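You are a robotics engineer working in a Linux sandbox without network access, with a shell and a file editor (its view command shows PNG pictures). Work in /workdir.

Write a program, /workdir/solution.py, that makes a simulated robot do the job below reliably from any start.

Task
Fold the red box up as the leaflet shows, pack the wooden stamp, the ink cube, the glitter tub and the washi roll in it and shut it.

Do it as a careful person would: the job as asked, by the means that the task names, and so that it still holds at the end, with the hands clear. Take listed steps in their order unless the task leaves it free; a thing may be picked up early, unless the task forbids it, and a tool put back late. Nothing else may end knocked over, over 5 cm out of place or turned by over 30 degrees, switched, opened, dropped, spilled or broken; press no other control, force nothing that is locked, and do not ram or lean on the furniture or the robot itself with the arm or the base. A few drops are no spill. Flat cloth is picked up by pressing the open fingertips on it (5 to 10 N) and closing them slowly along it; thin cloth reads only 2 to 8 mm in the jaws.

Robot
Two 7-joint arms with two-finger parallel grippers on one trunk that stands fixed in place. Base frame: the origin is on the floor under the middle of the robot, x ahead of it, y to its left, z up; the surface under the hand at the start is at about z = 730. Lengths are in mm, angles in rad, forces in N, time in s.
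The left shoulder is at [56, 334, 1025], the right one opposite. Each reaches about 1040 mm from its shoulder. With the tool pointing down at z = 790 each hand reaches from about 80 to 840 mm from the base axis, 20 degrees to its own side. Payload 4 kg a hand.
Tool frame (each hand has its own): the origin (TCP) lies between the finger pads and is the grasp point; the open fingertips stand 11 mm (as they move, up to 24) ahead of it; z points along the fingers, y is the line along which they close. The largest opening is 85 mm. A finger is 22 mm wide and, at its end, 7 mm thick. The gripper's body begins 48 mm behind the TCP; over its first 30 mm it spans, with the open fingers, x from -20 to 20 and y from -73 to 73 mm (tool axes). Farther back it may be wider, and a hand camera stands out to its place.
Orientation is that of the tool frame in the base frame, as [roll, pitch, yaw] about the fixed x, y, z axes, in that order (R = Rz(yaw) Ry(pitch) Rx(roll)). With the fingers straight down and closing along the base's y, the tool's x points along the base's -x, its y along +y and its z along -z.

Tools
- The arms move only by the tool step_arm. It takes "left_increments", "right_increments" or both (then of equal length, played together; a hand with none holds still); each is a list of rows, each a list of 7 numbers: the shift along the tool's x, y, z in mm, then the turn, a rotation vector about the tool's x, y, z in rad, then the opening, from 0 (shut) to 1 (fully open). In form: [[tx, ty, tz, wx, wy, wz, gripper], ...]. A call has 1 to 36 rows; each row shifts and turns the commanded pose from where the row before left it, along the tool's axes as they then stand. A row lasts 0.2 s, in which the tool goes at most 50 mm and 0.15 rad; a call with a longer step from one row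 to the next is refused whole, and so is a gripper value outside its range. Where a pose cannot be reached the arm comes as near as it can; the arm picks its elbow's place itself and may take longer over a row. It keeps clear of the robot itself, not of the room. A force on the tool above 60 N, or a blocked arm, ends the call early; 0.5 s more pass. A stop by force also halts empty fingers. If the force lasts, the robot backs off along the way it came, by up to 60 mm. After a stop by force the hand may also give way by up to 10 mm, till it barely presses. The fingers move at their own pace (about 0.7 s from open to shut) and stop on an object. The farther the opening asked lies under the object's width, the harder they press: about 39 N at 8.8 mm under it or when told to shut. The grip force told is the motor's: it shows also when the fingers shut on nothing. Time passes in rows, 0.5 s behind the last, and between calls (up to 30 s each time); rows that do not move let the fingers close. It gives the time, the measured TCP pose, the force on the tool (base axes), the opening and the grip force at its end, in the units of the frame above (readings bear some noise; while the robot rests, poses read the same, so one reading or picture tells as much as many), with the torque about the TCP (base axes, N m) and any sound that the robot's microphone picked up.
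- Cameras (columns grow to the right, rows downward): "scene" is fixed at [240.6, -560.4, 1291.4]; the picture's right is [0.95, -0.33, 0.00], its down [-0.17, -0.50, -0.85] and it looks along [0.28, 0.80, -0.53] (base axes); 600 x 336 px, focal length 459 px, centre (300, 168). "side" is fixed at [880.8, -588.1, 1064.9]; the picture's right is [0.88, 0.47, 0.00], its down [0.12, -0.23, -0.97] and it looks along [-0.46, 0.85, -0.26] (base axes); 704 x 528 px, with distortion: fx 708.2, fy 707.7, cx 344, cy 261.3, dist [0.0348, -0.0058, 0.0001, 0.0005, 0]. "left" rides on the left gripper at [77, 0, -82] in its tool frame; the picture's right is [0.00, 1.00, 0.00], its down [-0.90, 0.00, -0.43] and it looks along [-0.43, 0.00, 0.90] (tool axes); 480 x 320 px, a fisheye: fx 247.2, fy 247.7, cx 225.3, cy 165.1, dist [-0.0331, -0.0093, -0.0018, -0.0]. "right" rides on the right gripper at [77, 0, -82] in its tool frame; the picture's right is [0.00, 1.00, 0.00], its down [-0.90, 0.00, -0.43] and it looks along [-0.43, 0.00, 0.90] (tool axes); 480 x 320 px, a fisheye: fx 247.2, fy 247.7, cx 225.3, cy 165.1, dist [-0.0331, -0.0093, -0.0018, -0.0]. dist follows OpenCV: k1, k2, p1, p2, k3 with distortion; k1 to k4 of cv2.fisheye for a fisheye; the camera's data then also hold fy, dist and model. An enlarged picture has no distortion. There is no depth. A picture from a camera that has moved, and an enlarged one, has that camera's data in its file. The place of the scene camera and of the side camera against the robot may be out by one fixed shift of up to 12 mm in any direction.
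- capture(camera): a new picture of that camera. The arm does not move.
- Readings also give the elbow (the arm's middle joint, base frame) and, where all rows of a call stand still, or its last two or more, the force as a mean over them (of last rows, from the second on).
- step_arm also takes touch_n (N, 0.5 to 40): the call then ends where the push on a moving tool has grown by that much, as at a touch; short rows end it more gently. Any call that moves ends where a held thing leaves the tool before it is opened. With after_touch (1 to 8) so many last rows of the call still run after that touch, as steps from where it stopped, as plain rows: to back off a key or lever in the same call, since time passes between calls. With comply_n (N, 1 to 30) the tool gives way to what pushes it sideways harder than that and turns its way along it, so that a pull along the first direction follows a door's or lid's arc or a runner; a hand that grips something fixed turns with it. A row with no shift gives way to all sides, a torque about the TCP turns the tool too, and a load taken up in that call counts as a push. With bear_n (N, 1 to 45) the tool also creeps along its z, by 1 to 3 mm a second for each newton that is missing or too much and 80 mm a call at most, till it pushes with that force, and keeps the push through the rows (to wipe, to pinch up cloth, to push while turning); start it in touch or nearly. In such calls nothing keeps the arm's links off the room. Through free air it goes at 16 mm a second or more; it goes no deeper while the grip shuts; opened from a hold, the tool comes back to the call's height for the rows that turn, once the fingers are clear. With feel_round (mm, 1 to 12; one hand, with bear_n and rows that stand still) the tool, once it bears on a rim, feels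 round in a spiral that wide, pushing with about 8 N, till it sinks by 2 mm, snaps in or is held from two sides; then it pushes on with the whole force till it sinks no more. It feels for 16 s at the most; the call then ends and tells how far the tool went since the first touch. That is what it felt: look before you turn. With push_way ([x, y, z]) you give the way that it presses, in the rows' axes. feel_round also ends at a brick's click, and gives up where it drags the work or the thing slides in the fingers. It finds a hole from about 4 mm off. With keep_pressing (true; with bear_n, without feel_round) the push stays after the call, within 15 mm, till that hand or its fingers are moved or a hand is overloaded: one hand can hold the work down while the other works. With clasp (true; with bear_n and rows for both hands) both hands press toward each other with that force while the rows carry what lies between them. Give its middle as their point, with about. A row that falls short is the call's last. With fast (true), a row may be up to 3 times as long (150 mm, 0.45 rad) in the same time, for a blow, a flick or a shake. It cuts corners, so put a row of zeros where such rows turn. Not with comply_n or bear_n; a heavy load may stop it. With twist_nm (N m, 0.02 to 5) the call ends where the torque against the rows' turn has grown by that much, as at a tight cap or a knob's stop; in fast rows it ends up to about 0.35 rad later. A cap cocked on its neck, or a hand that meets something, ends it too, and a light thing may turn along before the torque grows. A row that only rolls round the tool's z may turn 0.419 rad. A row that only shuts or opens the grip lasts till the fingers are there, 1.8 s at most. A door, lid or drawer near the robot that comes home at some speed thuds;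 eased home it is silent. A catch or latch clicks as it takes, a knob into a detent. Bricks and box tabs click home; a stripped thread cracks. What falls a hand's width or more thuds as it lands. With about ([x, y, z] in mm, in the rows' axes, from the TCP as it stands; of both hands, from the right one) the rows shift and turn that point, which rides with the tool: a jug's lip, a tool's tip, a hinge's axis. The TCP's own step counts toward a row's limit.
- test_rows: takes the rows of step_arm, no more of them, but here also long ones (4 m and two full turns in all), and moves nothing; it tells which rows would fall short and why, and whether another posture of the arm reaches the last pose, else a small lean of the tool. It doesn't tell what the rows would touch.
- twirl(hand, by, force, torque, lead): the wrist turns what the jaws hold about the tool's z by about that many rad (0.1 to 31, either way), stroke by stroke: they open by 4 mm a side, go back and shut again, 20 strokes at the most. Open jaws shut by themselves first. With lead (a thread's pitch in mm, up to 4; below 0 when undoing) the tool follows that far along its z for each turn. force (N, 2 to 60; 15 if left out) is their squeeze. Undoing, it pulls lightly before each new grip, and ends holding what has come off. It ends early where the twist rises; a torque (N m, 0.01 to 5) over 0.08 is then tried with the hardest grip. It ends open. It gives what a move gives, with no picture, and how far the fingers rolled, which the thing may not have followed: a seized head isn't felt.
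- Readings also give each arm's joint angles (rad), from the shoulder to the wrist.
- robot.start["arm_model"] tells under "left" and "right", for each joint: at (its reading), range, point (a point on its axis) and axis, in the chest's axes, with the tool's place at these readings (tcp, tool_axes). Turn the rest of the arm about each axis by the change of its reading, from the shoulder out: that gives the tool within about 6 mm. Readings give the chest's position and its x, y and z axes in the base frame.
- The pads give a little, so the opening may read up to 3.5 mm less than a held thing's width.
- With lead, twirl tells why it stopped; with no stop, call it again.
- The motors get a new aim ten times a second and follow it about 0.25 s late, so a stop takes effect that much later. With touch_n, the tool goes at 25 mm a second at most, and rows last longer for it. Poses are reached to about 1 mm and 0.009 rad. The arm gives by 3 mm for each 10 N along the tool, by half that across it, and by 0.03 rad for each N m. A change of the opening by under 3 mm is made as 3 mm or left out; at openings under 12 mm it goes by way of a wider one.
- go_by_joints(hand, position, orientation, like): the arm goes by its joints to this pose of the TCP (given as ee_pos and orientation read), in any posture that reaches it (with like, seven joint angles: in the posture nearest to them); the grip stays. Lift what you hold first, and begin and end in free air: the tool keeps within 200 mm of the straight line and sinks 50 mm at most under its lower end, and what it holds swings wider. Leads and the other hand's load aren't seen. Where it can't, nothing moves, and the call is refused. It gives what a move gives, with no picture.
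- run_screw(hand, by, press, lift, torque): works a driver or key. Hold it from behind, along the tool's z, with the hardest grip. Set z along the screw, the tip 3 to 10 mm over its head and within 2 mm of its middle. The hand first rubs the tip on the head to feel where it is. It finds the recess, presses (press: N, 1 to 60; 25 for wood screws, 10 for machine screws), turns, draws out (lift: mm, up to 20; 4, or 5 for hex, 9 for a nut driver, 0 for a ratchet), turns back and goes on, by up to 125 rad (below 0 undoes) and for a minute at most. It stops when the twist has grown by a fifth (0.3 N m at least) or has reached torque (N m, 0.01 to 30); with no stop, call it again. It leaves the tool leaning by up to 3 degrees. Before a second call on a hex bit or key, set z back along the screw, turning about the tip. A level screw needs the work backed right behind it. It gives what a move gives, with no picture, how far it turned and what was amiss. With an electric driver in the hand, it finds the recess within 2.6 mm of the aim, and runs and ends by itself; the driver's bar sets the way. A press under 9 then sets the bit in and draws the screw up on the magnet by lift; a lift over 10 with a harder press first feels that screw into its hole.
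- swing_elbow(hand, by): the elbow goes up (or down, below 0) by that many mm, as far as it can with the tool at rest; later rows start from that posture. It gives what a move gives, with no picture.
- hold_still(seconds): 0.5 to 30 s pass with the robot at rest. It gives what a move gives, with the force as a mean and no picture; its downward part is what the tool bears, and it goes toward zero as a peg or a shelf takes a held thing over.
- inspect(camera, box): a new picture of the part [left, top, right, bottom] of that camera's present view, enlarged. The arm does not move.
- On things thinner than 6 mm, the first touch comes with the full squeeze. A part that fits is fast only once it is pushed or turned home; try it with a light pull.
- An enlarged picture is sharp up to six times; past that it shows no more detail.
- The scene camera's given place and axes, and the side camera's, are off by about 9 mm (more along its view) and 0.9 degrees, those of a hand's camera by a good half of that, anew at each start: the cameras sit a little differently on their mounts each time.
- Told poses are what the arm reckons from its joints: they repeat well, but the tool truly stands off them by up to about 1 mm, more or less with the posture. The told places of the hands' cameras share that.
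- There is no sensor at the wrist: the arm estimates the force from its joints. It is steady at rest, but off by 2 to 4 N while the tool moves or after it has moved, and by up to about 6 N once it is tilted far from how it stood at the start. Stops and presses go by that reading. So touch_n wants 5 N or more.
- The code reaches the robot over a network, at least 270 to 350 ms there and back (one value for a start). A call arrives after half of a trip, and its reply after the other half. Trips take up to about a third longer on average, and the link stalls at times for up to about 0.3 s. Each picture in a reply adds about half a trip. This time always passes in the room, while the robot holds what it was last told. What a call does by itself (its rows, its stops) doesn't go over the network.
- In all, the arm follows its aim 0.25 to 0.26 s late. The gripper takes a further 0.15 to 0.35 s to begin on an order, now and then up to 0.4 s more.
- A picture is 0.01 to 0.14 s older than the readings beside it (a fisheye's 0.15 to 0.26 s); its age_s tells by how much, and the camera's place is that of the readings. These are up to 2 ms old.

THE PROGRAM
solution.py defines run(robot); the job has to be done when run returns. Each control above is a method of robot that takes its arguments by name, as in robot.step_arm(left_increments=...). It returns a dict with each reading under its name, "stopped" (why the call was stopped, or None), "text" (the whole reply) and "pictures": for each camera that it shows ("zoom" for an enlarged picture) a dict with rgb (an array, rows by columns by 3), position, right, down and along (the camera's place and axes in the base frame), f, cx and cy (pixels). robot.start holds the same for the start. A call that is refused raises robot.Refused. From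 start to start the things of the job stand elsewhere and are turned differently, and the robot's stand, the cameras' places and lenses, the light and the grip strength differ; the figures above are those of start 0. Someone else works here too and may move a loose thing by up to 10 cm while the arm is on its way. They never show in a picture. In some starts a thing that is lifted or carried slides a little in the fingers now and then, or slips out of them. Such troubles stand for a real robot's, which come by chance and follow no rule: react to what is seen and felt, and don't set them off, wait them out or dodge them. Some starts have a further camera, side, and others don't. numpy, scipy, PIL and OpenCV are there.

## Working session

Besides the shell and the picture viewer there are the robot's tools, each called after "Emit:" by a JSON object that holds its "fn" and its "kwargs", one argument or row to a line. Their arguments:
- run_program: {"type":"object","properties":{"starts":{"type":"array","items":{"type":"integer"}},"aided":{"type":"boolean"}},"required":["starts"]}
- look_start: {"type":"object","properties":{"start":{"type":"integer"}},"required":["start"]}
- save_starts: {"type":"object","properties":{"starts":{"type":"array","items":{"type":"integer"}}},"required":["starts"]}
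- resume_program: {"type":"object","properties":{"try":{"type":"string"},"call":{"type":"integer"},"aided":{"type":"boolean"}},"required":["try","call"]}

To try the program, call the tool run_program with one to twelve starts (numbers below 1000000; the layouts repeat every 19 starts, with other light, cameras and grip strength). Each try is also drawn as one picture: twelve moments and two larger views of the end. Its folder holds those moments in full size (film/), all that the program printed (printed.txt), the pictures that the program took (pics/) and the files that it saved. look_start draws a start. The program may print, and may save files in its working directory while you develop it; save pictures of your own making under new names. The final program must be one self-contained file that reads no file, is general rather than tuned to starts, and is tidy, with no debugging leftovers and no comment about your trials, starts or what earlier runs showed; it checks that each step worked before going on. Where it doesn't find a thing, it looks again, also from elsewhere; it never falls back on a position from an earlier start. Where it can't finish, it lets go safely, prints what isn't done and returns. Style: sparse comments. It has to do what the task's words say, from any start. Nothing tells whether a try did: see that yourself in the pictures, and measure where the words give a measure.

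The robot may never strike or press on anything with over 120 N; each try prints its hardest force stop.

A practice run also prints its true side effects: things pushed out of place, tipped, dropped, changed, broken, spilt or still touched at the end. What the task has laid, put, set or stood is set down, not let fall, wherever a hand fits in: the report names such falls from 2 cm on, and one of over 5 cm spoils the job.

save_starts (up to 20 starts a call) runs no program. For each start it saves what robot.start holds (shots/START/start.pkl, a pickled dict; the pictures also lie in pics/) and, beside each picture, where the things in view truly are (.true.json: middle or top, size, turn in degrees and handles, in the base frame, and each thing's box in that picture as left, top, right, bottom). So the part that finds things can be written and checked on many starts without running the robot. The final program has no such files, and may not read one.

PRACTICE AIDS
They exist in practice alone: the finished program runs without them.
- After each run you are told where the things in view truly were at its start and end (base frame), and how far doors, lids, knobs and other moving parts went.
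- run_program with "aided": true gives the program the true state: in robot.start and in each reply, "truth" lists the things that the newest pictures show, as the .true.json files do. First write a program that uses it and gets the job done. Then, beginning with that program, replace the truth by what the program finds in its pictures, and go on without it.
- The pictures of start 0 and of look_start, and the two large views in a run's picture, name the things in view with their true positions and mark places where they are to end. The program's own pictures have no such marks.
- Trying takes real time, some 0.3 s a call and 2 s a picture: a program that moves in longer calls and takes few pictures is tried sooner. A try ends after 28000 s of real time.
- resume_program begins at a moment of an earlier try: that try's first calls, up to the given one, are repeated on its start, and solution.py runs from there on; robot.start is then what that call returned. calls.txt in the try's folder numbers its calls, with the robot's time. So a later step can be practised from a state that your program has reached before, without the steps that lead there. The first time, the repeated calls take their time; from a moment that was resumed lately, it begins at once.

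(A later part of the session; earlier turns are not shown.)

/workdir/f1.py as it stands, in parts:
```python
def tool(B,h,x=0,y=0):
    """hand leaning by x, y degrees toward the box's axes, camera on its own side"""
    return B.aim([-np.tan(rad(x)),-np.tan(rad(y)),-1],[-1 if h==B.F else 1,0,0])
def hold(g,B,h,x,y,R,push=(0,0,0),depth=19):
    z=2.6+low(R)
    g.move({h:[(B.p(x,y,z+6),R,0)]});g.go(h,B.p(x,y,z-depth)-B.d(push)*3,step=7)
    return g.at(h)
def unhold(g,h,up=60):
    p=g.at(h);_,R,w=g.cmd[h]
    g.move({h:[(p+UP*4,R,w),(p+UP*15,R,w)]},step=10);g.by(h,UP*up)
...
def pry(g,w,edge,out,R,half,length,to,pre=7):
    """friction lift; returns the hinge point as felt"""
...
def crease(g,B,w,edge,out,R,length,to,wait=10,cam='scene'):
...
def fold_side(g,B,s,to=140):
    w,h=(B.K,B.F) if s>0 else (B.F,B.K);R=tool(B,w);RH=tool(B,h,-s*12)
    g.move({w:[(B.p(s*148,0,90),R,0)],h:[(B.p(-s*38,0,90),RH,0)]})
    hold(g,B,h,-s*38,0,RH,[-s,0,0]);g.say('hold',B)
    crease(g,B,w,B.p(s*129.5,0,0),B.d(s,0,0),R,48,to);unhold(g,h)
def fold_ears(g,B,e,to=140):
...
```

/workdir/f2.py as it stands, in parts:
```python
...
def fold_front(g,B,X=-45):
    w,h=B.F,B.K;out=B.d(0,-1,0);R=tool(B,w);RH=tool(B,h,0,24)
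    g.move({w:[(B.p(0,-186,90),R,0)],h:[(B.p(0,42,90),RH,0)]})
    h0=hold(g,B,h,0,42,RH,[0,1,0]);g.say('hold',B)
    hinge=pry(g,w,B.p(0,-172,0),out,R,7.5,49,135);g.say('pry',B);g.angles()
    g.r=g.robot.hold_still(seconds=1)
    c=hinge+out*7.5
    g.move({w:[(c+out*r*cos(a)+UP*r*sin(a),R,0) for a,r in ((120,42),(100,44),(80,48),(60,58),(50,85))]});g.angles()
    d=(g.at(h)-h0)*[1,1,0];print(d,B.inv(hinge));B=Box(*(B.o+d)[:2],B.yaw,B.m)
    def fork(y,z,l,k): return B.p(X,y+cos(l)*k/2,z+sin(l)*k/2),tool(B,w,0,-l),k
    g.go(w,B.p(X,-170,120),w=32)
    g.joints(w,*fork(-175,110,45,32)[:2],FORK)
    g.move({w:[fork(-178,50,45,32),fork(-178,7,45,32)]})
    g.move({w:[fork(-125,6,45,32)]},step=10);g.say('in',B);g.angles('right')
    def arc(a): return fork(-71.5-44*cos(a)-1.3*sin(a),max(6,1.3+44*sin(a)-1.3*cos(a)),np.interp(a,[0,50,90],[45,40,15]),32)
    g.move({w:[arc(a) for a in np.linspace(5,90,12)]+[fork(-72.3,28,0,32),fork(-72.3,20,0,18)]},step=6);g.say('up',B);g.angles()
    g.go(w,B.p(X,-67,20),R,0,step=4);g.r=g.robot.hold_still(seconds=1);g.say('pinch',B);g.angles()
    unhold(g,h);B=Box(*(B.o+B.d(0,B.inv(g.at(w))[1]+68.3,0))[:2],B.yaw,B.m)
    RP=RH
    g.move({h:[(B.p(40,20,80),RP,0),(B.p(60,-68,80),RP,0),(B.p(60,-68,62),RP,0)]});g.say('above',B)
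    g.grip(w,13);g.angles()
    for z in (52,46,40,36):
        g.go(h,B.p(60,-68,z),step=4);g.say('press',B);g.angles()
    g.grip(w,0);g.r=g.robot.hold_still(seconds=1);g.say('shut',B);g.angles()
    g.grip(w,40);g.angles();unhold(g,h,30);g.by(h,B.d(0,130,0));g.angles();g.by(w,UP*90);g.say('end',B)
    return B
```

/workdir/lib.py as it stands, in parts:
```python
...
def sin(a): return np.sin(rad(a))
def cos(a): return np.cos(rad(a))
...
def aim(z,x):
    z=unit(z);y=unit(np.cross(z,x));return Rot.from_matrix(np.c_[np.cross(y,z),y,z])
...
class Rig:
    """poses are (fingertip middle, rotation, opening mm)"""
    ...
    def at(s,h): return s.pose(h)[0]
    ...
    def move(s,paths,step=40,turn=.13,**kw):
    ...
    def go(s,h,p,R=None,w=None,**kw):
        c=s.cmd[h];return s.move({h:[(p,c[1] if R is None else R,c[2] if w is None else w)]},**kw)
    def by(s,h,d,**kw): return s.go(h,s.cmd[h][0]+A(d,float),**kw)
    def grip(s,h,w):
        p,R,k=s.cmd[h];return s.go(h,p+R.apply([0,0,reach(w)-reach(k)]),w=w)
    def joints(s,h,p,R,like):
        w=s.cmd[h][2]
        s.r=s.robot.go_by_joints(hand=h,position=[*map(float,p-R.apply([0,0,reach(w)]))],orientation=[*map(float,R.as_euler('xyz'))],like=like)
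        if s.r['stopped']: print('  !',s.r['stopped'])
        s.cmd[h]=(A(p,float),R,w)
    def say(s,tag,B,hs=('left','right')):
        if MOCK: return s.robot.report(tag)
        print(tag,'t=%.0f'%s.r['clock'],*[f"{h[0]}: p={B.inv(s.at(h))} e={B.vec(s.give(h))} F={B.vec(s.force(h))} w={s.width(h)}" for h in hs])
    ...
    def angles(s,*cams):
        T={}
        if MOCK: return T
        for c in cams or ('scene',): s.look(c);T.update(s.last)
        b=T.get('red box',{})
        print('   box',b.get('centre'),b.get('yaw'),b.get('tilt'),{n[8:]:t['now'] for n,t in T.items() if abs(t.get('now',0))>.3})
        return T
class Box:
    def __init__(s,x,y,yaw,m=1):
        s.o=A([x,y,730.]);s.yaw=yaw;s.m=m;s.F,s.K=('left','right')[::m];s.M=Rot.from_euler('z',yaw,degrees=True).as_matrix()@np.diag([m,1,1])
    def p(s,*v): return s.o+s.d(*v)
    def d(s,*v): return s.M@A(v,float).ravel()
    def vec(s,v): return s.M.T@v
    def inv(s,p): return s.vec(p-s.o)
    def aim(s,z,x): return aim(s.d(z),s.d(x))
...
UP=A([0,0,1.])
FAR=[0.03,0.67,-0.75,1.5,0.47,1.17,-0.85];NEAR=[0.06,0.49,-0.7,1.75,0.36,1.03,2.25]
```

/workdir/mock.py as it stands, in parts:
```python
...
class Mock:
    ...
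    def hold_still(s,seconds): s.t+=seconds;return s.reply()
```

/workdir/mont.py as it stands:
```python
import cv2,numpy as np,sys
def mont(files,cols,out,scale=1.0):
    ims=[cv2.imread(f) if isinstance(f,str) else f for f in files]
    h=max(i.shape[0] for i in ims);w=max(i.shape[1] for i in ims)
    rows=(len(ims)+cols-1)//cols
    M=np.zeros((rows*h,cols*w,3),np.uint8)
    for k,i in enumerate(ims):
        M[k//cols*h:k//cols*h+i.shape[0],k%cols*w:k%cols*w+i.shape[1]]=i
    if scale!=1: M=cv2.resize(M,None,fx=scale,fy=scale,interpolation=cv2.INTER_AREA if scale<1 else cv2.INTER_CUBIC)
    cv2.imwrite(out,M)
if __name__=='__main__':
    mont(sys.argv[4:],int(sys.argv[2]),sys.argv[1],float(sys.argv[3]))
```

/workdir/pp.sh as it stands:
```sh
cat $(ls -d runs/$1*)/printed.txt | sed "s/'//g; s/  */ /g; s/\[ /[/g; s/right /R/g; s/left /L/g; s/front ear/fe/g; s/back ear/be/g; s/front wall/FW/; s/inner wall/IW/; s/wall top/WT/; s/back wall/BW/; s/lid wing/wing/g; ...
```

```bash
cd /workdir; sh pp.sh 024 | sed -n '24,58p' | sed 's/Lbe: 7[0-9.]*//; s/Rbe: 7[0-9.]*//; s/[LR]fe: [0-9.]*//g; s/[LR]side: [0-9.]*//g; s/, ,*/,/g; s/, *,*/,/g'; grep -E " 3(7|8|9)[0-9]\.[0-9] s" runs/024_start2/calls.txt | tr '\n' ';'; python3 mont.py v/m.png 3 0.7 $(ls runs/024_start2/pics/*_scene.png | tail -8) $(ls runs/024_start2/pics/*_left.png | tail -1)
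```

```text
hold t=266 l: p=[-45.4 175.2 5.6] e=[-3.4 0.2 18.6] F=[4.2 -7.5 26. ] w=0.0 r: p=[133.2 229.4 100.2] e=[0.2 -0.6 0.2] F=[-1.7 -2.1 -1.3] w=0.0
 pre 7.8 [-13.5 2.1 8.4] -1.2
pry t=273 l: p=[-52.2 177.4 5.5] e=[-10.2 2.4 18.5] F=[-3.3 -1.9 21.9] w=0.0 r: p=[89.9 200.4 31.4] e=[1. 0.4 -0.4] F=[2.7 -1.4 2.2] w=0.0
 box [476,-32,732.0] -180.0 0 {Rwing: 79, ,IW: 88.9}
over t=279 l: p=[-52.2 177.5 5.6] e=[-10.2 2.5 18.6] F=[-3.1 -2. 21.8] w=0.0 r: p=[57.9 199.8 12.4] e=[-2.1 -0.2 1.6] F=[-0.9 -0.2 6.1] w=0.0
 box [476,-32,732.0] -180.0 0 {Rwing: 158.4, ,IW: 88.9}
 box [476,-32,732.0] -180.0 0 {Rwing: 95.1, ,WT: 90.3}
 box [476,-32,732.0] -180.0 0 {Rwing: 95.1, ,WT: 90.3}
hold t=308 l: p=[22. 144.2 4.5] e=[0. 2.2 18.6] F=[7. -7.7 27.8] w=0.0 r: p=[-133. 247.4 100.4] e=[-0. -0.6 0.4] F=[-1.8 -2. -1.3] w=0.0
 pre 11.2 [17.3 -0.9 -0.6] 2.2
pry t=316 l: p=[22.4 145.5 4.6] e=[0.4 3.5 18.7] F=[6.4 -6.4 26.6] w=0.0 r: p=[-95.2 217.9 31.4] e=[-2.8 -0.1 -0.4] F=[-5.2 -1.1 0.5] w=0.0
 box [480,-36,732.0] 179.0 0 {Lwing: 82.2,Rwing: 95.1, IW: 88.9}
over t=322 l: p=[22.4 145.6 4.6] e=[0.4 3.6 18.7] F=[6.4 -6.4 26.5] w=0.0 r: p=[-64.5 217.5 12.2] e=[-1.1 -0.5 1.4] F=[-3.2 -2.3 3.3] w=0.0
 box [480,-36,732.0] 179.0 0 {Lwing: 159.5,Rwing: 95.1, IW: 88.9}
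 box [480,-36,732.0] 179.0 0 {Lwing: 95.6,Rwing: 95.1, WT: 90.3}
 box [480,-36,732.0] 179.0 0 {Lwing: 95.6,Rwing: 95.1, WT: 90.3}
hold t=349 l: p=[-2.1 140.7 5. ] e=[-2.1 0.7 18.3] F=[6. -10.8 26.8] w=0.0 r: p=[-0.1 309.9 99.6] e=[-0.1 -0.1 -0.4] F=[-1.3 -1.8 -1. ] w=0.0
 pre 11.0 [1. -16. 3.5] 2.0
pry t=356 l: p=[-2.2 140.8 5. ] e=[-2.2 0.8 18.3] F=[5.6 -10.4 26.6] w=0.0 r: p=[-0. 269.6 38.6] e=[-0. 4.5 6.7] F=[-0.2 7.2 16.9] w=0.0
 box [482,-39,732.0] 179.0 0 {flap: 78.2,Lwing: 95.6,Rwing: 95.1,IW: 88.9}
over t=362 l: p=[-2.2 140.9 5. ] e=[-2.2 0.9 18.3] F=[5.5 -10.5 26.9] w=0.0 r: p=[0.2 235.2 6.7] e=[0.2 0.3 0.6] F=[-1.6 1.1 2.6] w=0.0
 box [482,-39,732.0] 179.0 0 {flap: 171.7,Rwing: 95.1,Lwing: 95.6,IW: 88.9}
 box [482,-39,732.0] 179.0 0 {flap: 103.3,Lwing: 95.6,Rwing: 95.1,WT: 90.2}
 box [482,-39,732.0] 179.0 0 {flap: 103.3,Lwing: 95.6,Rwing: 95.1,WT: 90.2}
hold t=388 l: p=[-2.9 -7.9 13.5] e=[-2.9 4.1 26.7] F=[7.6 -0.6 49.3] w=0.0 r: p=[0.2 275.6 99.3] e=[0.2 0.6 -0.7] F=[-1.4 -0.2 -1.3] w=0.0
 pre 7.3 [1.4 -10.1 6.8] 0.3
pry t=394 l: p=[-3.2 -7.7 13.2] e=[-3.2 4.3 26.4] F=[7.4 -0.2 48.2] w=0.0 r: p=[0.3 233.1 74.7] e=[0.3 0. -0.5] F=[-1.9 -0.3 -0.6] w=0.0
 box [482,-39,731.0] 179.0 0 {IW: 85.4,WT: 94.8,FW: 90,flap: 103.3, ,Rwing: 95.1}
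 box [482,-39,731.0] 179.0 0 {flap: 103.3,IW: 85.4,WT: 94.8,FW: 90, }
up t=418 l: p=[-3.4 -6.9 13.2] e=[-3.4 5.1 26.4] F=[7.2 0.6 47.3] w=0.0 r: p=[-0.6 134.7 130.9] e=[-0.6 -0.3 0.5] F=[-1.6 -2.8 -0.1] w=0.0
 box [482,-39,731.0] 179.0 0 {IW: 85.4,WT: 94.8,FW: 89.9, ,Rwing: 95.1}
slide t=420 l: p=[-3.5 -6.9 13.2] e=[-3.5 5.1 26.4] F=[7. 0.3 47.4] w=0.0 r: p=[-0. 106.1 82.6] e=[-0. -0.4 0.1] F=[-1.4 -1.5 1.5] w=0.0
 box [482,-39,731.0] 179.0 0 {IW: 85.4,WT: 94.8,FW: 89.9, ,Rwing: 95.1}
slide t=422 l: p=[-3.5 -6.9 13.2] e=[-3.5 5.1 26.4] F=[6.9 0.1 47.4] w=0.0 r: p=[-0.6 77.8 35. ] e=[-0.6 -0.2 0. ] F=[-1.2 -2.4 -0.6] w=0.0
 box [482,-39,731.0] 179.0 0 {IW: 85.4,WT: 94.8,FW: 89.9, ,Rwing: 95.1}
171 373.3 s hold_still;172 377.1 s step_arm;173 379.7 s step_arm;174 381.1 s step_arm;175 381.4 s capture;176 381.9 s capture;177 382.4 s capture;178 384.2 s step_arm;179 385.3 s step_arm;180 386.8 s step_arm;181 388.4 s step_arm;182 390.1 s step_arm;183 391.9 s step_arm;184 393.9 s step_arm;185 394.2 s capture;186 395.8 s step_arm;187 396.1 s capture;188 397.5 s step_arm;
```

View /workdir/v/m.png

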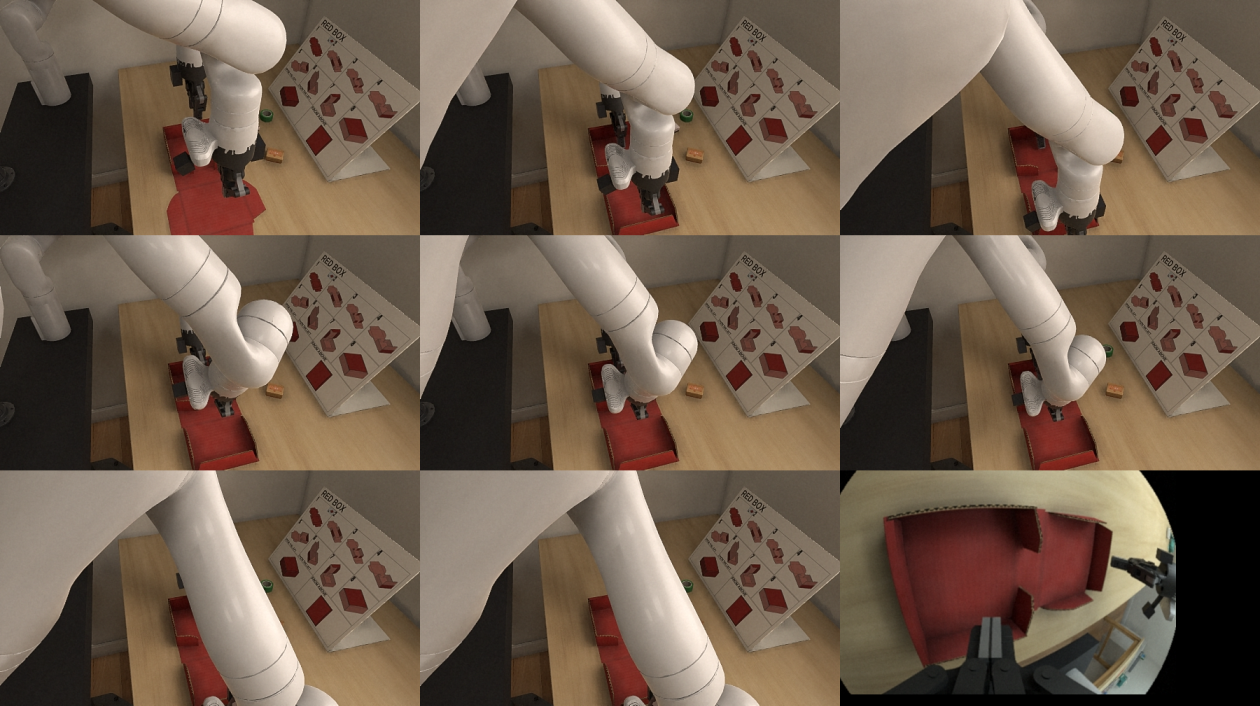

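```bash
cd /workdir; python3 - <<'E'
s=open('f1.py').read()
s=s.replace("[-1 if h==B.F else 1,0,0])","[-1 if h==B.F or B.away else 1,0,0])")
open('f1.py','w').write(s)
s=open('lib.py').read()
s=s.replace("class Box:\n","class Box:\n    away=False\n")
open('lib.py','w').write(s)
s=open('f2.py').read()
a=s.index("    g.grip(w,13)")
s=s[:a]+'''    g.grip(w,14);g.go(w,B.p(X,-68,9),step=5);g.grip(w,9.5)
    g.go(h,B.p(60,-66,36),step=4);g.say('press',B);g.angles()
    g.grip(w,0);g.say('shut',B);unhold(g,h,30)
    return B
'''
open('f2.py','w').write(s)
E
cat > f3.py <<'E'
LID=[0.35,0.6,0.3,1.75,-0.3,1.0,-0.1]
def raise_back(g,B,X=-40):
    w,h=B.K,B.F;out=B.d(0,1,0)
    g.go(w,B.p(30,200,130));Box.away=True;R=tool(B,w);RL=tool(B,w,0,28)
    g.joints(w,B.p(X,305,110),R,LID);g.say('j',B)
    hinge=pry(g,w,B.p(X,291,0),out,R,7.5,38,65);g.say('pry',B);g.angles()
    g.move({w:[(hinge+out*(7.5+r*cos(a))+UP*r*sin(a),R,0) for a,r in ((50,34),(35,40),(25,58))]});g.angles()
    g.go(w,B.p(X,310,8),RL)
    g.move({w:[(B.p(X,100+185*cos(a),max(6,185*sin(a))),RL,0) for a in np.linspace(0,75,12)]});g.say('up',B);g.angles()
    for t in (.5,1):
        g.go(w,B.p(X,148+(80-148)*t,179-147*t),step=20);g.say('slide',B);g.angles()
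    g.r=g.robot.hold_still(seconds=1)
    g.go(w,B.p(X,200,25),step=20);g.go(w,B.p(X,290,25));g.go(w,B.p(X,320,120),R);g.say('back',B);g.angles('scene',h)
    g.grip(h,35);g.by(h,UP*110);g.grip(h,0);g.joints(h,B.p(0,-20,170),tool(B,h),FAR);g.say('free',B)
def tip_back(g,B):
    h=B.F;RH=tool(B,h,0,-27)
    g.move({h:[(B.p(0,66+75*cos(a),6+75*sin(a)),RH,0) for a in np.linspace(85,8,10)]},step=6);g.say('tipped',B);g.angles()
    hold(g,B,h,0,141,RH,depth=22);g.say('hold',B);g.angles('scene',h)
def fold_lid(g,B):
    w,h=B.K,B.F;R=tool(B,w)
    for e,o,to in (((114.5,215),(1,0),160),((-114.5,215),(-1,0),160),((0,291),(0,1),170)):
        g.move({w:[(B.p(B.inv(g.at(w))[0],260,110),R,0),(B.p(e[0]+18*o[0],260,110),R,0)]})
        crease(g,B,w,B.p(*e,0),B.d(*o,0),R,38,to,cam=h);g.angles(h)
    g.go(w,B.p(0,330,120))
def tip_forward(g,B):
    h=B.F;RH=g.cmd[h][1];unhold(g,h,0)
    g.move({h:[(B.p(0,66+75*cos(a),6+75*sin(a)),RH,0) for a in np.linspace(15,85,10)]},step=6);g.say('let',B);g.angles()
    R=tool(B,h,0,-10)
    g.move({h:[(B.p(0,72-140*cos(a),140*sin(a)),R,0) for a in np.linspace(85,35,10)]},step=6);g.say('fwd',B);g.angles()
    g.by(h,UP*100);g.angles(h)
E
cat > t.py <<'E'
from mock import *
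for f in ('lib','f1','f2','f3'): exec(open(f+'.py').read())
r=Mock();g=Rig(r);B=Box(460,-35,180)
g.grip('left',0);g.grip('right',0)
g.joints('right',B.p(148,0,200),B.aim(-UP,[1,0,0]),NEAR);g.joints('left',B.p(-38,0,200),B.aim(-UP,[-1,0,0]),FAR);g.say('j',B)
fold_side(g,B,1);fold_side(g,B,-1);g.say('e',B)
fold_ears(g,B,1);fold_ears(g,B,-1);fold_front(g,B)
print('MARK')
raise_back(g,B);tip_back(g,B);fold_lid(g,B);tip_forward(g,B)
E
python3 t.py | sed -n '/MARK/,$p' | cut -c1-250; grep -E " 2(3[4-9]|4[0-2])\.[0-9] s" runs/024_start2/calls.txt | tr '\n' ';'
```

```text
MARK
  [j] hand (15, 'lblock', 'rbody') arms 57 y -606..109 xmax 607 zlow 54 lim 0.35 |q6| 0.27 q4 1.54 err 0.0 ([0.96, 0.94, 0.66, 1.54, -0.68, 0.9, -0.07], [261, 54, 1270]) ([0.18, 0.53, 0.3, 1.81, -0.2, 0.83, 0.22], [273, -297, 1386])
  [pry] hand (215, 'llink3', 'rlink3') arms 245 y -402..109 xmax 607 zlow 44 lim 0.64 |q6| 0.54 q4 1.54 err 0.0 ([0.96, 0.94, 0.66, 1.54, -0.68, 0.9, -0.07], [261, 54, 1270]) ([0.22, 0.69, 0.25, 1.87, -0.28, 0.62, 0.21], [322, -278, 1349])
  [up] hand (152, 'lwrist', 'rlink3') arms 250 y -551..109 xmax 607 zlow 30 lim 0.65 |q6| 0.60 q4 1.54 err 0.0 ([0.96, 0.94, 0.66, 1.54, -0.68, 0.9, -0.07], [261, 54, 1270]) ([-0.13, 0.49, -0.15, 1.76, -0.52, 0.97, 0.31], [254, -360, 1397])
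  [slide] hand (107, 'llink3', 'rfinger') arms 250 y -414..109 xmax 607 zlow 54 lim 0.69 |q6| 0.74 q4 1.54 err 0.0 ([0.96, 0.94, 0.66, 1.54, -0.68, 0.9, -0.07], [261, 54, 1270]) ([-0.07, 0.62, -0.19, 1.84, -0.58, 0.74, 0.36], [301, -353, 1368])
  [slide] hand (66, 'llink3', 'rlink3') arms 212 y -407..109 xmax 607 zlow 54 lim 0.67 |q6| 0.54 q4 1.54 err 0.0 ([0.96, 0.94, 0.66, 1.54, -0.68, 0.9, -0.07], [261, 54, 1270]) ([-0.03, 0.78, -0.24, 1.86, -0.65, 0.54, 0.43], [355, -345, 1325])
  [back] hand (83, 'llink3', 'rlink3') arms 229 y -531..109 xmax 607 zlow 49 lim 0.65 |q6| 0.55 q4 1.54 err 0.0 ([0.96, 0.94, 0.66, 1.54, -0.68, 0.9, -0.07], [261, 54, 1270]) ([0.06, 0.51, 0.17, 1.79, -0.11, 0.85, 0.16], [267, -323, 1391])
  [free] hand (216, 'llink3', 'rlink3') arms 240 y -417..303 xmax 607 zlow 55 lim 0.74 |q6| 0.85 q4 1.38 err 0.0 ([0.32, 0.73, -0.72, 1.38, 0.49, 1.21, -1.08], [326, 248, 1340]) ([0.06, 0.51, 0.17, 1.79, -0.11, 0.85, 0.16], [267, -323, 1391])
  [tipped] hand (119, 'llink3', 'rlink3') arms 244 y -417..344 xmax 602 zlow 42 lim 0.74 |q6| 0.44 q4 1.39 err 0.0 ([0.34, 1.05, -0.7, 1.52, 0.53, 0.44, -1.1], [403, 215, 1239]) ([0.06, 0.51, 0.17, 1.79, -0.11, 0.85, 0.16], [267, -323, 1391])
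  [hold] hand (125, 'llink3', 'rlink3') arms 271 y -417..268 xmax 602 zlow 9 lim 0.74 |q6| 0.38 q4 1.51 err 0.0 ([0.36, 1.1, -0.66, 1.52, 0.55, 0.38, -1.1], [411, 205, 1220]) ([0.06, 0.51, 0.17, 1.79, -0.11, 0.85, 0.16], [267, -323, 1391])
  [pry] hand (42, 'llink3', 'rcam') arms 165 y -387..260 xmax 602 zlow 9 lim 0.12 |q6| 0.14 q4 1.52 err 0.0 ([0.36, 1.1, -0.66, 1.52, 0.55, 0.38, -1.1], [411, 205, 1220]) ([0.32, 0.52, 0.1, 2.26, -0.13, 0.36, -0.11], [261, -269, 1389])
  [over] hand (21, 'llink3', 'rlink3') arms 150 y -324..260 xmax 562 zlow 9 lim 0.11 |q6| 0.16 q4 1.52 err 0.0 ([0.36, 1.1, -0.66, 1.52, 0.55, 0.38, -1.1], [411, 205, 1220]) ([0.29, 0.61, 0.08, 2.19, -0.14, 0.35, -0.09], [293, -266, 1369])
  [pry] hand (21, 'llink3', 'rlink3') arms 150 y -363..260 xmax 694 zlow 9 lim 0.20 |q6| 0.28 q4 1.46 err 0.0 ([0.36, 1.1, -0.66, 1.52, 0.55, 0.38, -1.1], [411, 205, 1220]) ([0.26, 0.76, 0.15, 1.67, -0.16, 0.73, -0.03], [342, -262, 1330])
  [over] hand (21, 'llink3', 'rlink3') arms 150 y -317..260 xmax 699 zlow 9 lim 0.75 |q6| 0.38 q4 1.49 err 0.0 ([0.36, 1.1, -0.66, 1.52, 0.55, 0.38, -1.1], [411, 205, 1220]) ([0.26, 0.75, 0.14, 1.78, -0.17, 0.62, -0.02], [340, -261, 1331])
  [pry] hand (21, 'llink3', 'rlink3') arms 150 y -402..260 xmax 684 zlow 9 lim 0.51 |q6| 0.38 q4 1.50 err 0.0 ([0.36, 1.1, -0.66, 1.52, 0.55, 0.38, -1.1], [411, 205, 1220]) ([0.18, 0.62, 0.15, 2.0, -0.17, 0.53, 0.09], [302, -291, 1367])
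  [over] hand (8, 'llink3', 'rlink3') arms 158 y -407..260 xmax 562 zlow 9 lim 0.51 |q6| 0.38 q4 1.52 err 0.0 ([0.36, 1.1, -0.66, 1.52, 0.55, 0.38, -1.1], [411, 205, 1220]) ([0.25, 0.68, 0.14, 2.0, -0.2, 0.47, 0.04], [319, -269, 1350])
  [let] hand (8, 'llink3', 'rlink3') arms 158 y -427..344 xmax 562 zlow 9 lim 0.52 |q6| 0.38 q4 1.52 err 0.0 ([0.15, 0.9, -0.81, 1.65, 0.49, 0.51, -1.03], [385, 289, 1289]) ([0.05, 0.44, 0.19, 1.92, -0.12, 0.79, 0.2], [240, -326, 1405])
  [fwd] hand (160, 'llink3', 'rlink3') arms 233 y -427..350 xmax 562 zlow 113 lim 0.61 |q6| 0.55 q4 1.37 err 0.0 ([0.14, 0.79, -0.72, 1.68, 0.52, 0.77, -1.04], [353, 295, 1325]) ([0.05, 0.44, 0.19, 1.92, -0.12, 0.79, 0.2], [240, -326, 1405])
107 234.9 s step_arm;108 235.3 s capture;109 236.7 s step_arm;110 238.5 s hold_still;111 238.8 s capture;112 240.4 s step_arm;113 242.0 s step_arm;114 242.3 s capture;
```

```bash
cd /workdir && ls && cat lib.py && cat mk.sh pp.sh
```

```text
arm.py
cam.py
e.py
f1.py
f2.py
f3.py
lib.py
mk.sh
mock.py
mont.py
pics
post.py
pp.sh
runs
shots
show.py
solution.py
start0
t.py
t2.py
v
import numpy as np, json, cv2, re
from scipy.spatial.transform import Rotation as Rot
np.set_printoptions(precision=1,suppress=True,linewidth=200)
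A=np.array;MOCK='Mock' in globals()
rad=np.radians
def sin(a): return np.sin(rad(a))
def cos(a): return np.cos(rad(a))
def unit(v):
    v=A(v,float);return v/np.linalg.norm(v)
def aim(z,x):
    z=unit(z);y=unit(np.cross(z,x));return Rot.from_matrix(np.c_[np.cross(y,z),y,z])
def reach(w): return 23.8-57.15+np.sqrt(57.15**2-(w/2-6.3)**2)
def wrist(p,R,w): return p-R.apply([0,0,reach(w)])
class Rig:
    """poses are (fingertip middle, rotation, opening mm)"""
    def __init__(s,robot):
        s.robot=robot;s.bare=True;s.r=robot.start;s.cmd={}
        for h in ('left','right'):
            w=min(85,max(0,s.r[h+'_grip_width']));p,R=s.tcp(h)
            s.cmd[h]=(p+R.apply([0,0,reach(w)]),R,w)
    def tcp(s,h): return A(s.r[h+'_ee_pos']),Rot.from_euler('xyz',s.r[h+'_orientation'])
    def pose(s,h):
        p,R=s.tcp(h);w=s.cmd[h][2];return p+R.apply([0,0,reach(w)]),R,w
    def at(s,h): return s.pose(h)[0]
    def give(s,h): return s.at(h)-s.cmd[h][0]
    def force(s,h): return A(s.r[h+'_contact_force'])
    def width(s,h): return s.r[h+'_grip_width']
    def sync(s,h): s.cmd[h]=s.pose(h)
    def steps(s,start,pts,step,turn):
        out=[];p,R,w=start
        for q,Q,k in pts:
            q=A(q,float);rv=(R.inv()*Q).as_rotvec()
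            n=int(max(np.linalg.norm(wrist(q,Q,k)-wrist(p,R,w))/step,np.linalg.norm(rv)/turn))+1
            out+=[(p+(q-p)*t,R*Rot.from_rotvec(rv*t),w+(k-w)*t) for t in np.arange(1,n+1)/n];p,R,w=q,Q,k
        return out
    def move(s,paths,step=40,turn=.13,**kw):
        todo={h:s.steps(s.cmd[h],v,step,turn) for h,v in paths.items()}
        while any(todo.values()):
            n=min(36,max(map(len,todo.values())));rows={};goal=dict(s.cmd)
            for h,v in todo.items():
                seq=[s.cmd[h]]+v[:n];seq+=seq[-1:]*(n+1-len(seq));s.cmd[h]=seq[-1]
                rows[h+'_increments']=[[*map(float,a[1].inv().apply(wrist(*b)-wrist(*a))),*map(float,(a[1].inv()*b[1]).as_rotvec()),float(np.clip(b[2]/85,0,1))] for a,b in zip(seq,seq[1:])]
            s.r=s.robot.step_arm(**rows,**kw);why=s.r['stopped']
            ex=[l for l in s.r['text'].split('\n') if not l.startswith(('clock','left_','right_','chest','left joints','right joints'))]
            if ex and any(ex): print('  !',' | '.join(ex)[:300])
            if why and 'left the tool' in why and s.bare:
                i=int(re.search(r'row (\d+)',s.r['text'])[1])-1 if 'in row' in s.r['text'] else n-1
                for h in s.cmd:
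                    rest=todo.get(h,[])[i:] or [s.cmd[h]];s.cmd[h]=(*s.cmd[h][:2],rest[0][2]);s.sync(h)
                    todo[h]=s.steps(s.cmd[h],rest[:1],10,turn)+rest[1:]
            elif why or 'out of reach' in s.r['text']:
                for h in (s.cmd if why else paths): s.sync(h)
                return why or 'short'
            else: todo={h:v[n:] for h,v in todo.items()}
    def go(s,h,p,R=None,w=None,**kw):
        c=s.cmd[h];return s.move({h:[(p,c[1] if R is None else R,c[2] if w is None else w)]},**kw)
    def by(s,h,d,**kw): return s.go(h,s.cmd[h][0]+A(d,float),**kw)
    def grip(s,h,w):
        p,R,k=s.cmd[h];return s.go(h,p+R.apply([0,0,reach(w)-reach(k)]),w=w)
    def joints(s,h,p,R,like):
        w=s.cmd[h][2]
        s.r=s.robot.go_by_joints(hand=h,position=[*map(float,p-R.apply([0,0,reach(w)]))],orientation=[*map(float,R.as_euler('xyz'))],like=like)
        if s.r['stopped']: print('  !',s.r['stopped'])
        s.cmd[h]=(A(p,float),R,w)
    def say(s,tag,B,hs=('left','right')):
        if MOCK: return s.robot.report(tag)
        print(tag,'t=%.0f'%s.r['clock'],*[f"{h[0]}: p={B.inv(s.at(h))} e={B.vec(s.give(h))} F={B.vec(s.force(h))} w={s.width(h)}" for h in hs])
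    def q(s): print('   q',*[(np.round(s.r[h+'_joint angles'],2).tolist(),np.round(s.r[h+'_elbow']).astype(int).tolist()) for h in ('left','right')])
    def look(s,cam,box=None):
        r=s.robot.inspect(camera=cam,box=box) if box else s.robot.capture(camera=cam)
        s.last={t['name']:t for t in r.get('truth',[])}
        return r['pictures']['zoom' if box else cam]
    def angles(s,*cams):
        T={}
        if MOCK: return T
        for c in cams or ('scene',): s.look(c);T.update(s.last)
        b=T.get('red box',{})
        print('   box',b.get('centre'),b.get('yaw'),b.get('tilt'),{n[8:]:t['now'] for n,t in T.items() if abs(t.get('now',0))>.3})
        return T
class Box:
    away=False
    def __init__(s,x,y,yaw,m=1):
        s.o=A([x,y,730.]);s.yaw=yaw;s.m=m;s.F,s.K=('left','right')[::m];s.M=Rot.from_euler('z',yaw,degrees=True).as_matrix()@np.diag([m,1,1])
    def p(s,*v): return s.o+s.d(*v)
    def d(s,*v): return s.M@A(v,float).ravel()
    def vec(s,v): return s.M.T@v
    def inv(s,p): return s.vec(p-s.o)
    def aim(s,z,x): return aim(s.d(z),s.d(x))
def truebox(T):
    b=T['red box'];P=[(0,0)];W=[b['centre'][:2]]
    M={'lid flap':(0,272.4),'inner wall':(0,-150.2),'lid':(0,186.3),'wall top':(0,-123),'front wall':(0,-95.4),'back wall':(0,95.6)}
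    for n,v in M.items():
        t=T.get('red box '+n)
        if t and t['centre'][2]<732.5: P.append(v);W.append(t['centre'][:2])
    if len(P)<3: return Box(*b['centre'][:2],b['yaw'])
    P=A(P)@[1,1j];W=A(W)@[1,1j]
    r=np.sum((W-W.mean())*np.conj(P-P.mean()));r/=abs(r);o=W.mean()-r*P.mean()
    return Box(o.real,o.imag,np.degrees(np.angle(r)))
def gettrue(g):
    T=g.angles()
    if 'red box' not in T: T.update(g.angles('left','right'))
    return truebox(T)
def low(R):
    m=R.as_matrix();return 11*abs(m[2,0])+7.5*abs(m[2,1])
class Arm:
    def __init__(s,start,h):
        m=start['arm_model'][h];C=A(start['chest axes']).T;o=A(start['chest position'])
        s.at=A(m['at']);s.lim=A(m['range']);s.pt=A(m['point'])@C.T+o;s.ax=A(m['axis'])@C.T
        s.ax/=np.linalg.norm(s.ax,axis=1)[:,None]
        s.tcp=C@m['tcp']+o;s.R=Rot.from_matrix(C@A(m['tool_axes']).T).as_matrix()
    def fk(s,q):
        R=np.eye(3);t=np.zeros(3);P=[];X=[]
        Q=Rot.from_rotvec(s.ax*(q-s.at)[:,None]).as_matrix()
        for i in range(7):
            P.append(R@s.pt[i]+t);X.append(R@s.ax[i])
            t=t+R@(s.pt[i]-Q[i]@s.pt[i]);R=R@Q[i]
        p=R@s.tcp+t;P=A(P);X=A(X)
        return p,R@s.R,P,np.r_[np.cross(X,p-P).T,X.T]
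    def step(s,q,p,R,W=None,n=6):
        W=np.ones(7) if W is None else W
        for _ in range(n):
            p0,R0,P,J=s.fk(q);e=np.r_[(p-p0)/300,Rot.from_matrix(R@R0.T).as_rotvec()];J[:3]/=300
            q=q+W*(J.T@np.linalg.solve(J*W@J.T+1e-6*np.eye(6),e))
        return q
    def follow(s,q,p,R,W=None):
        p0,R0,_,_=s.fk(q);rv=Rot.from_matrix(R0.T@R).as_rotvec()
        for t in np.linspace(0,1,21)[1:]:
            q=s.step(q,p0+(p-p0)*t,R0@Rot.from_rotvec(rv*t).as_matrix(),W,3)
        return q
UP=A([0,0,1.])
FAR=[0.03,0.67,-0.75,1.5,0.47,1.17,-0.85];NEAR=[0.06,0.49,-0.7,1.75,0.36,1.03,2.25]
cat lib.py $@ > solution.py
cat $(ls -d runs/$1*)/printed.txt | sed "s/'//g; s/  */ /g; s/\[ /[/g; s/right /R/g; s/left /L/g; s/front ear/fe/g; s/back ear/be/g; s/front wall/FW/; s/inner wall/IW/; s/wall top/WT/; s/back wall/BW/; s/lid wing/wing/g; s/lid flap/flap/; s/\.0,/,/g" | cut -c1-${2:-220}
```

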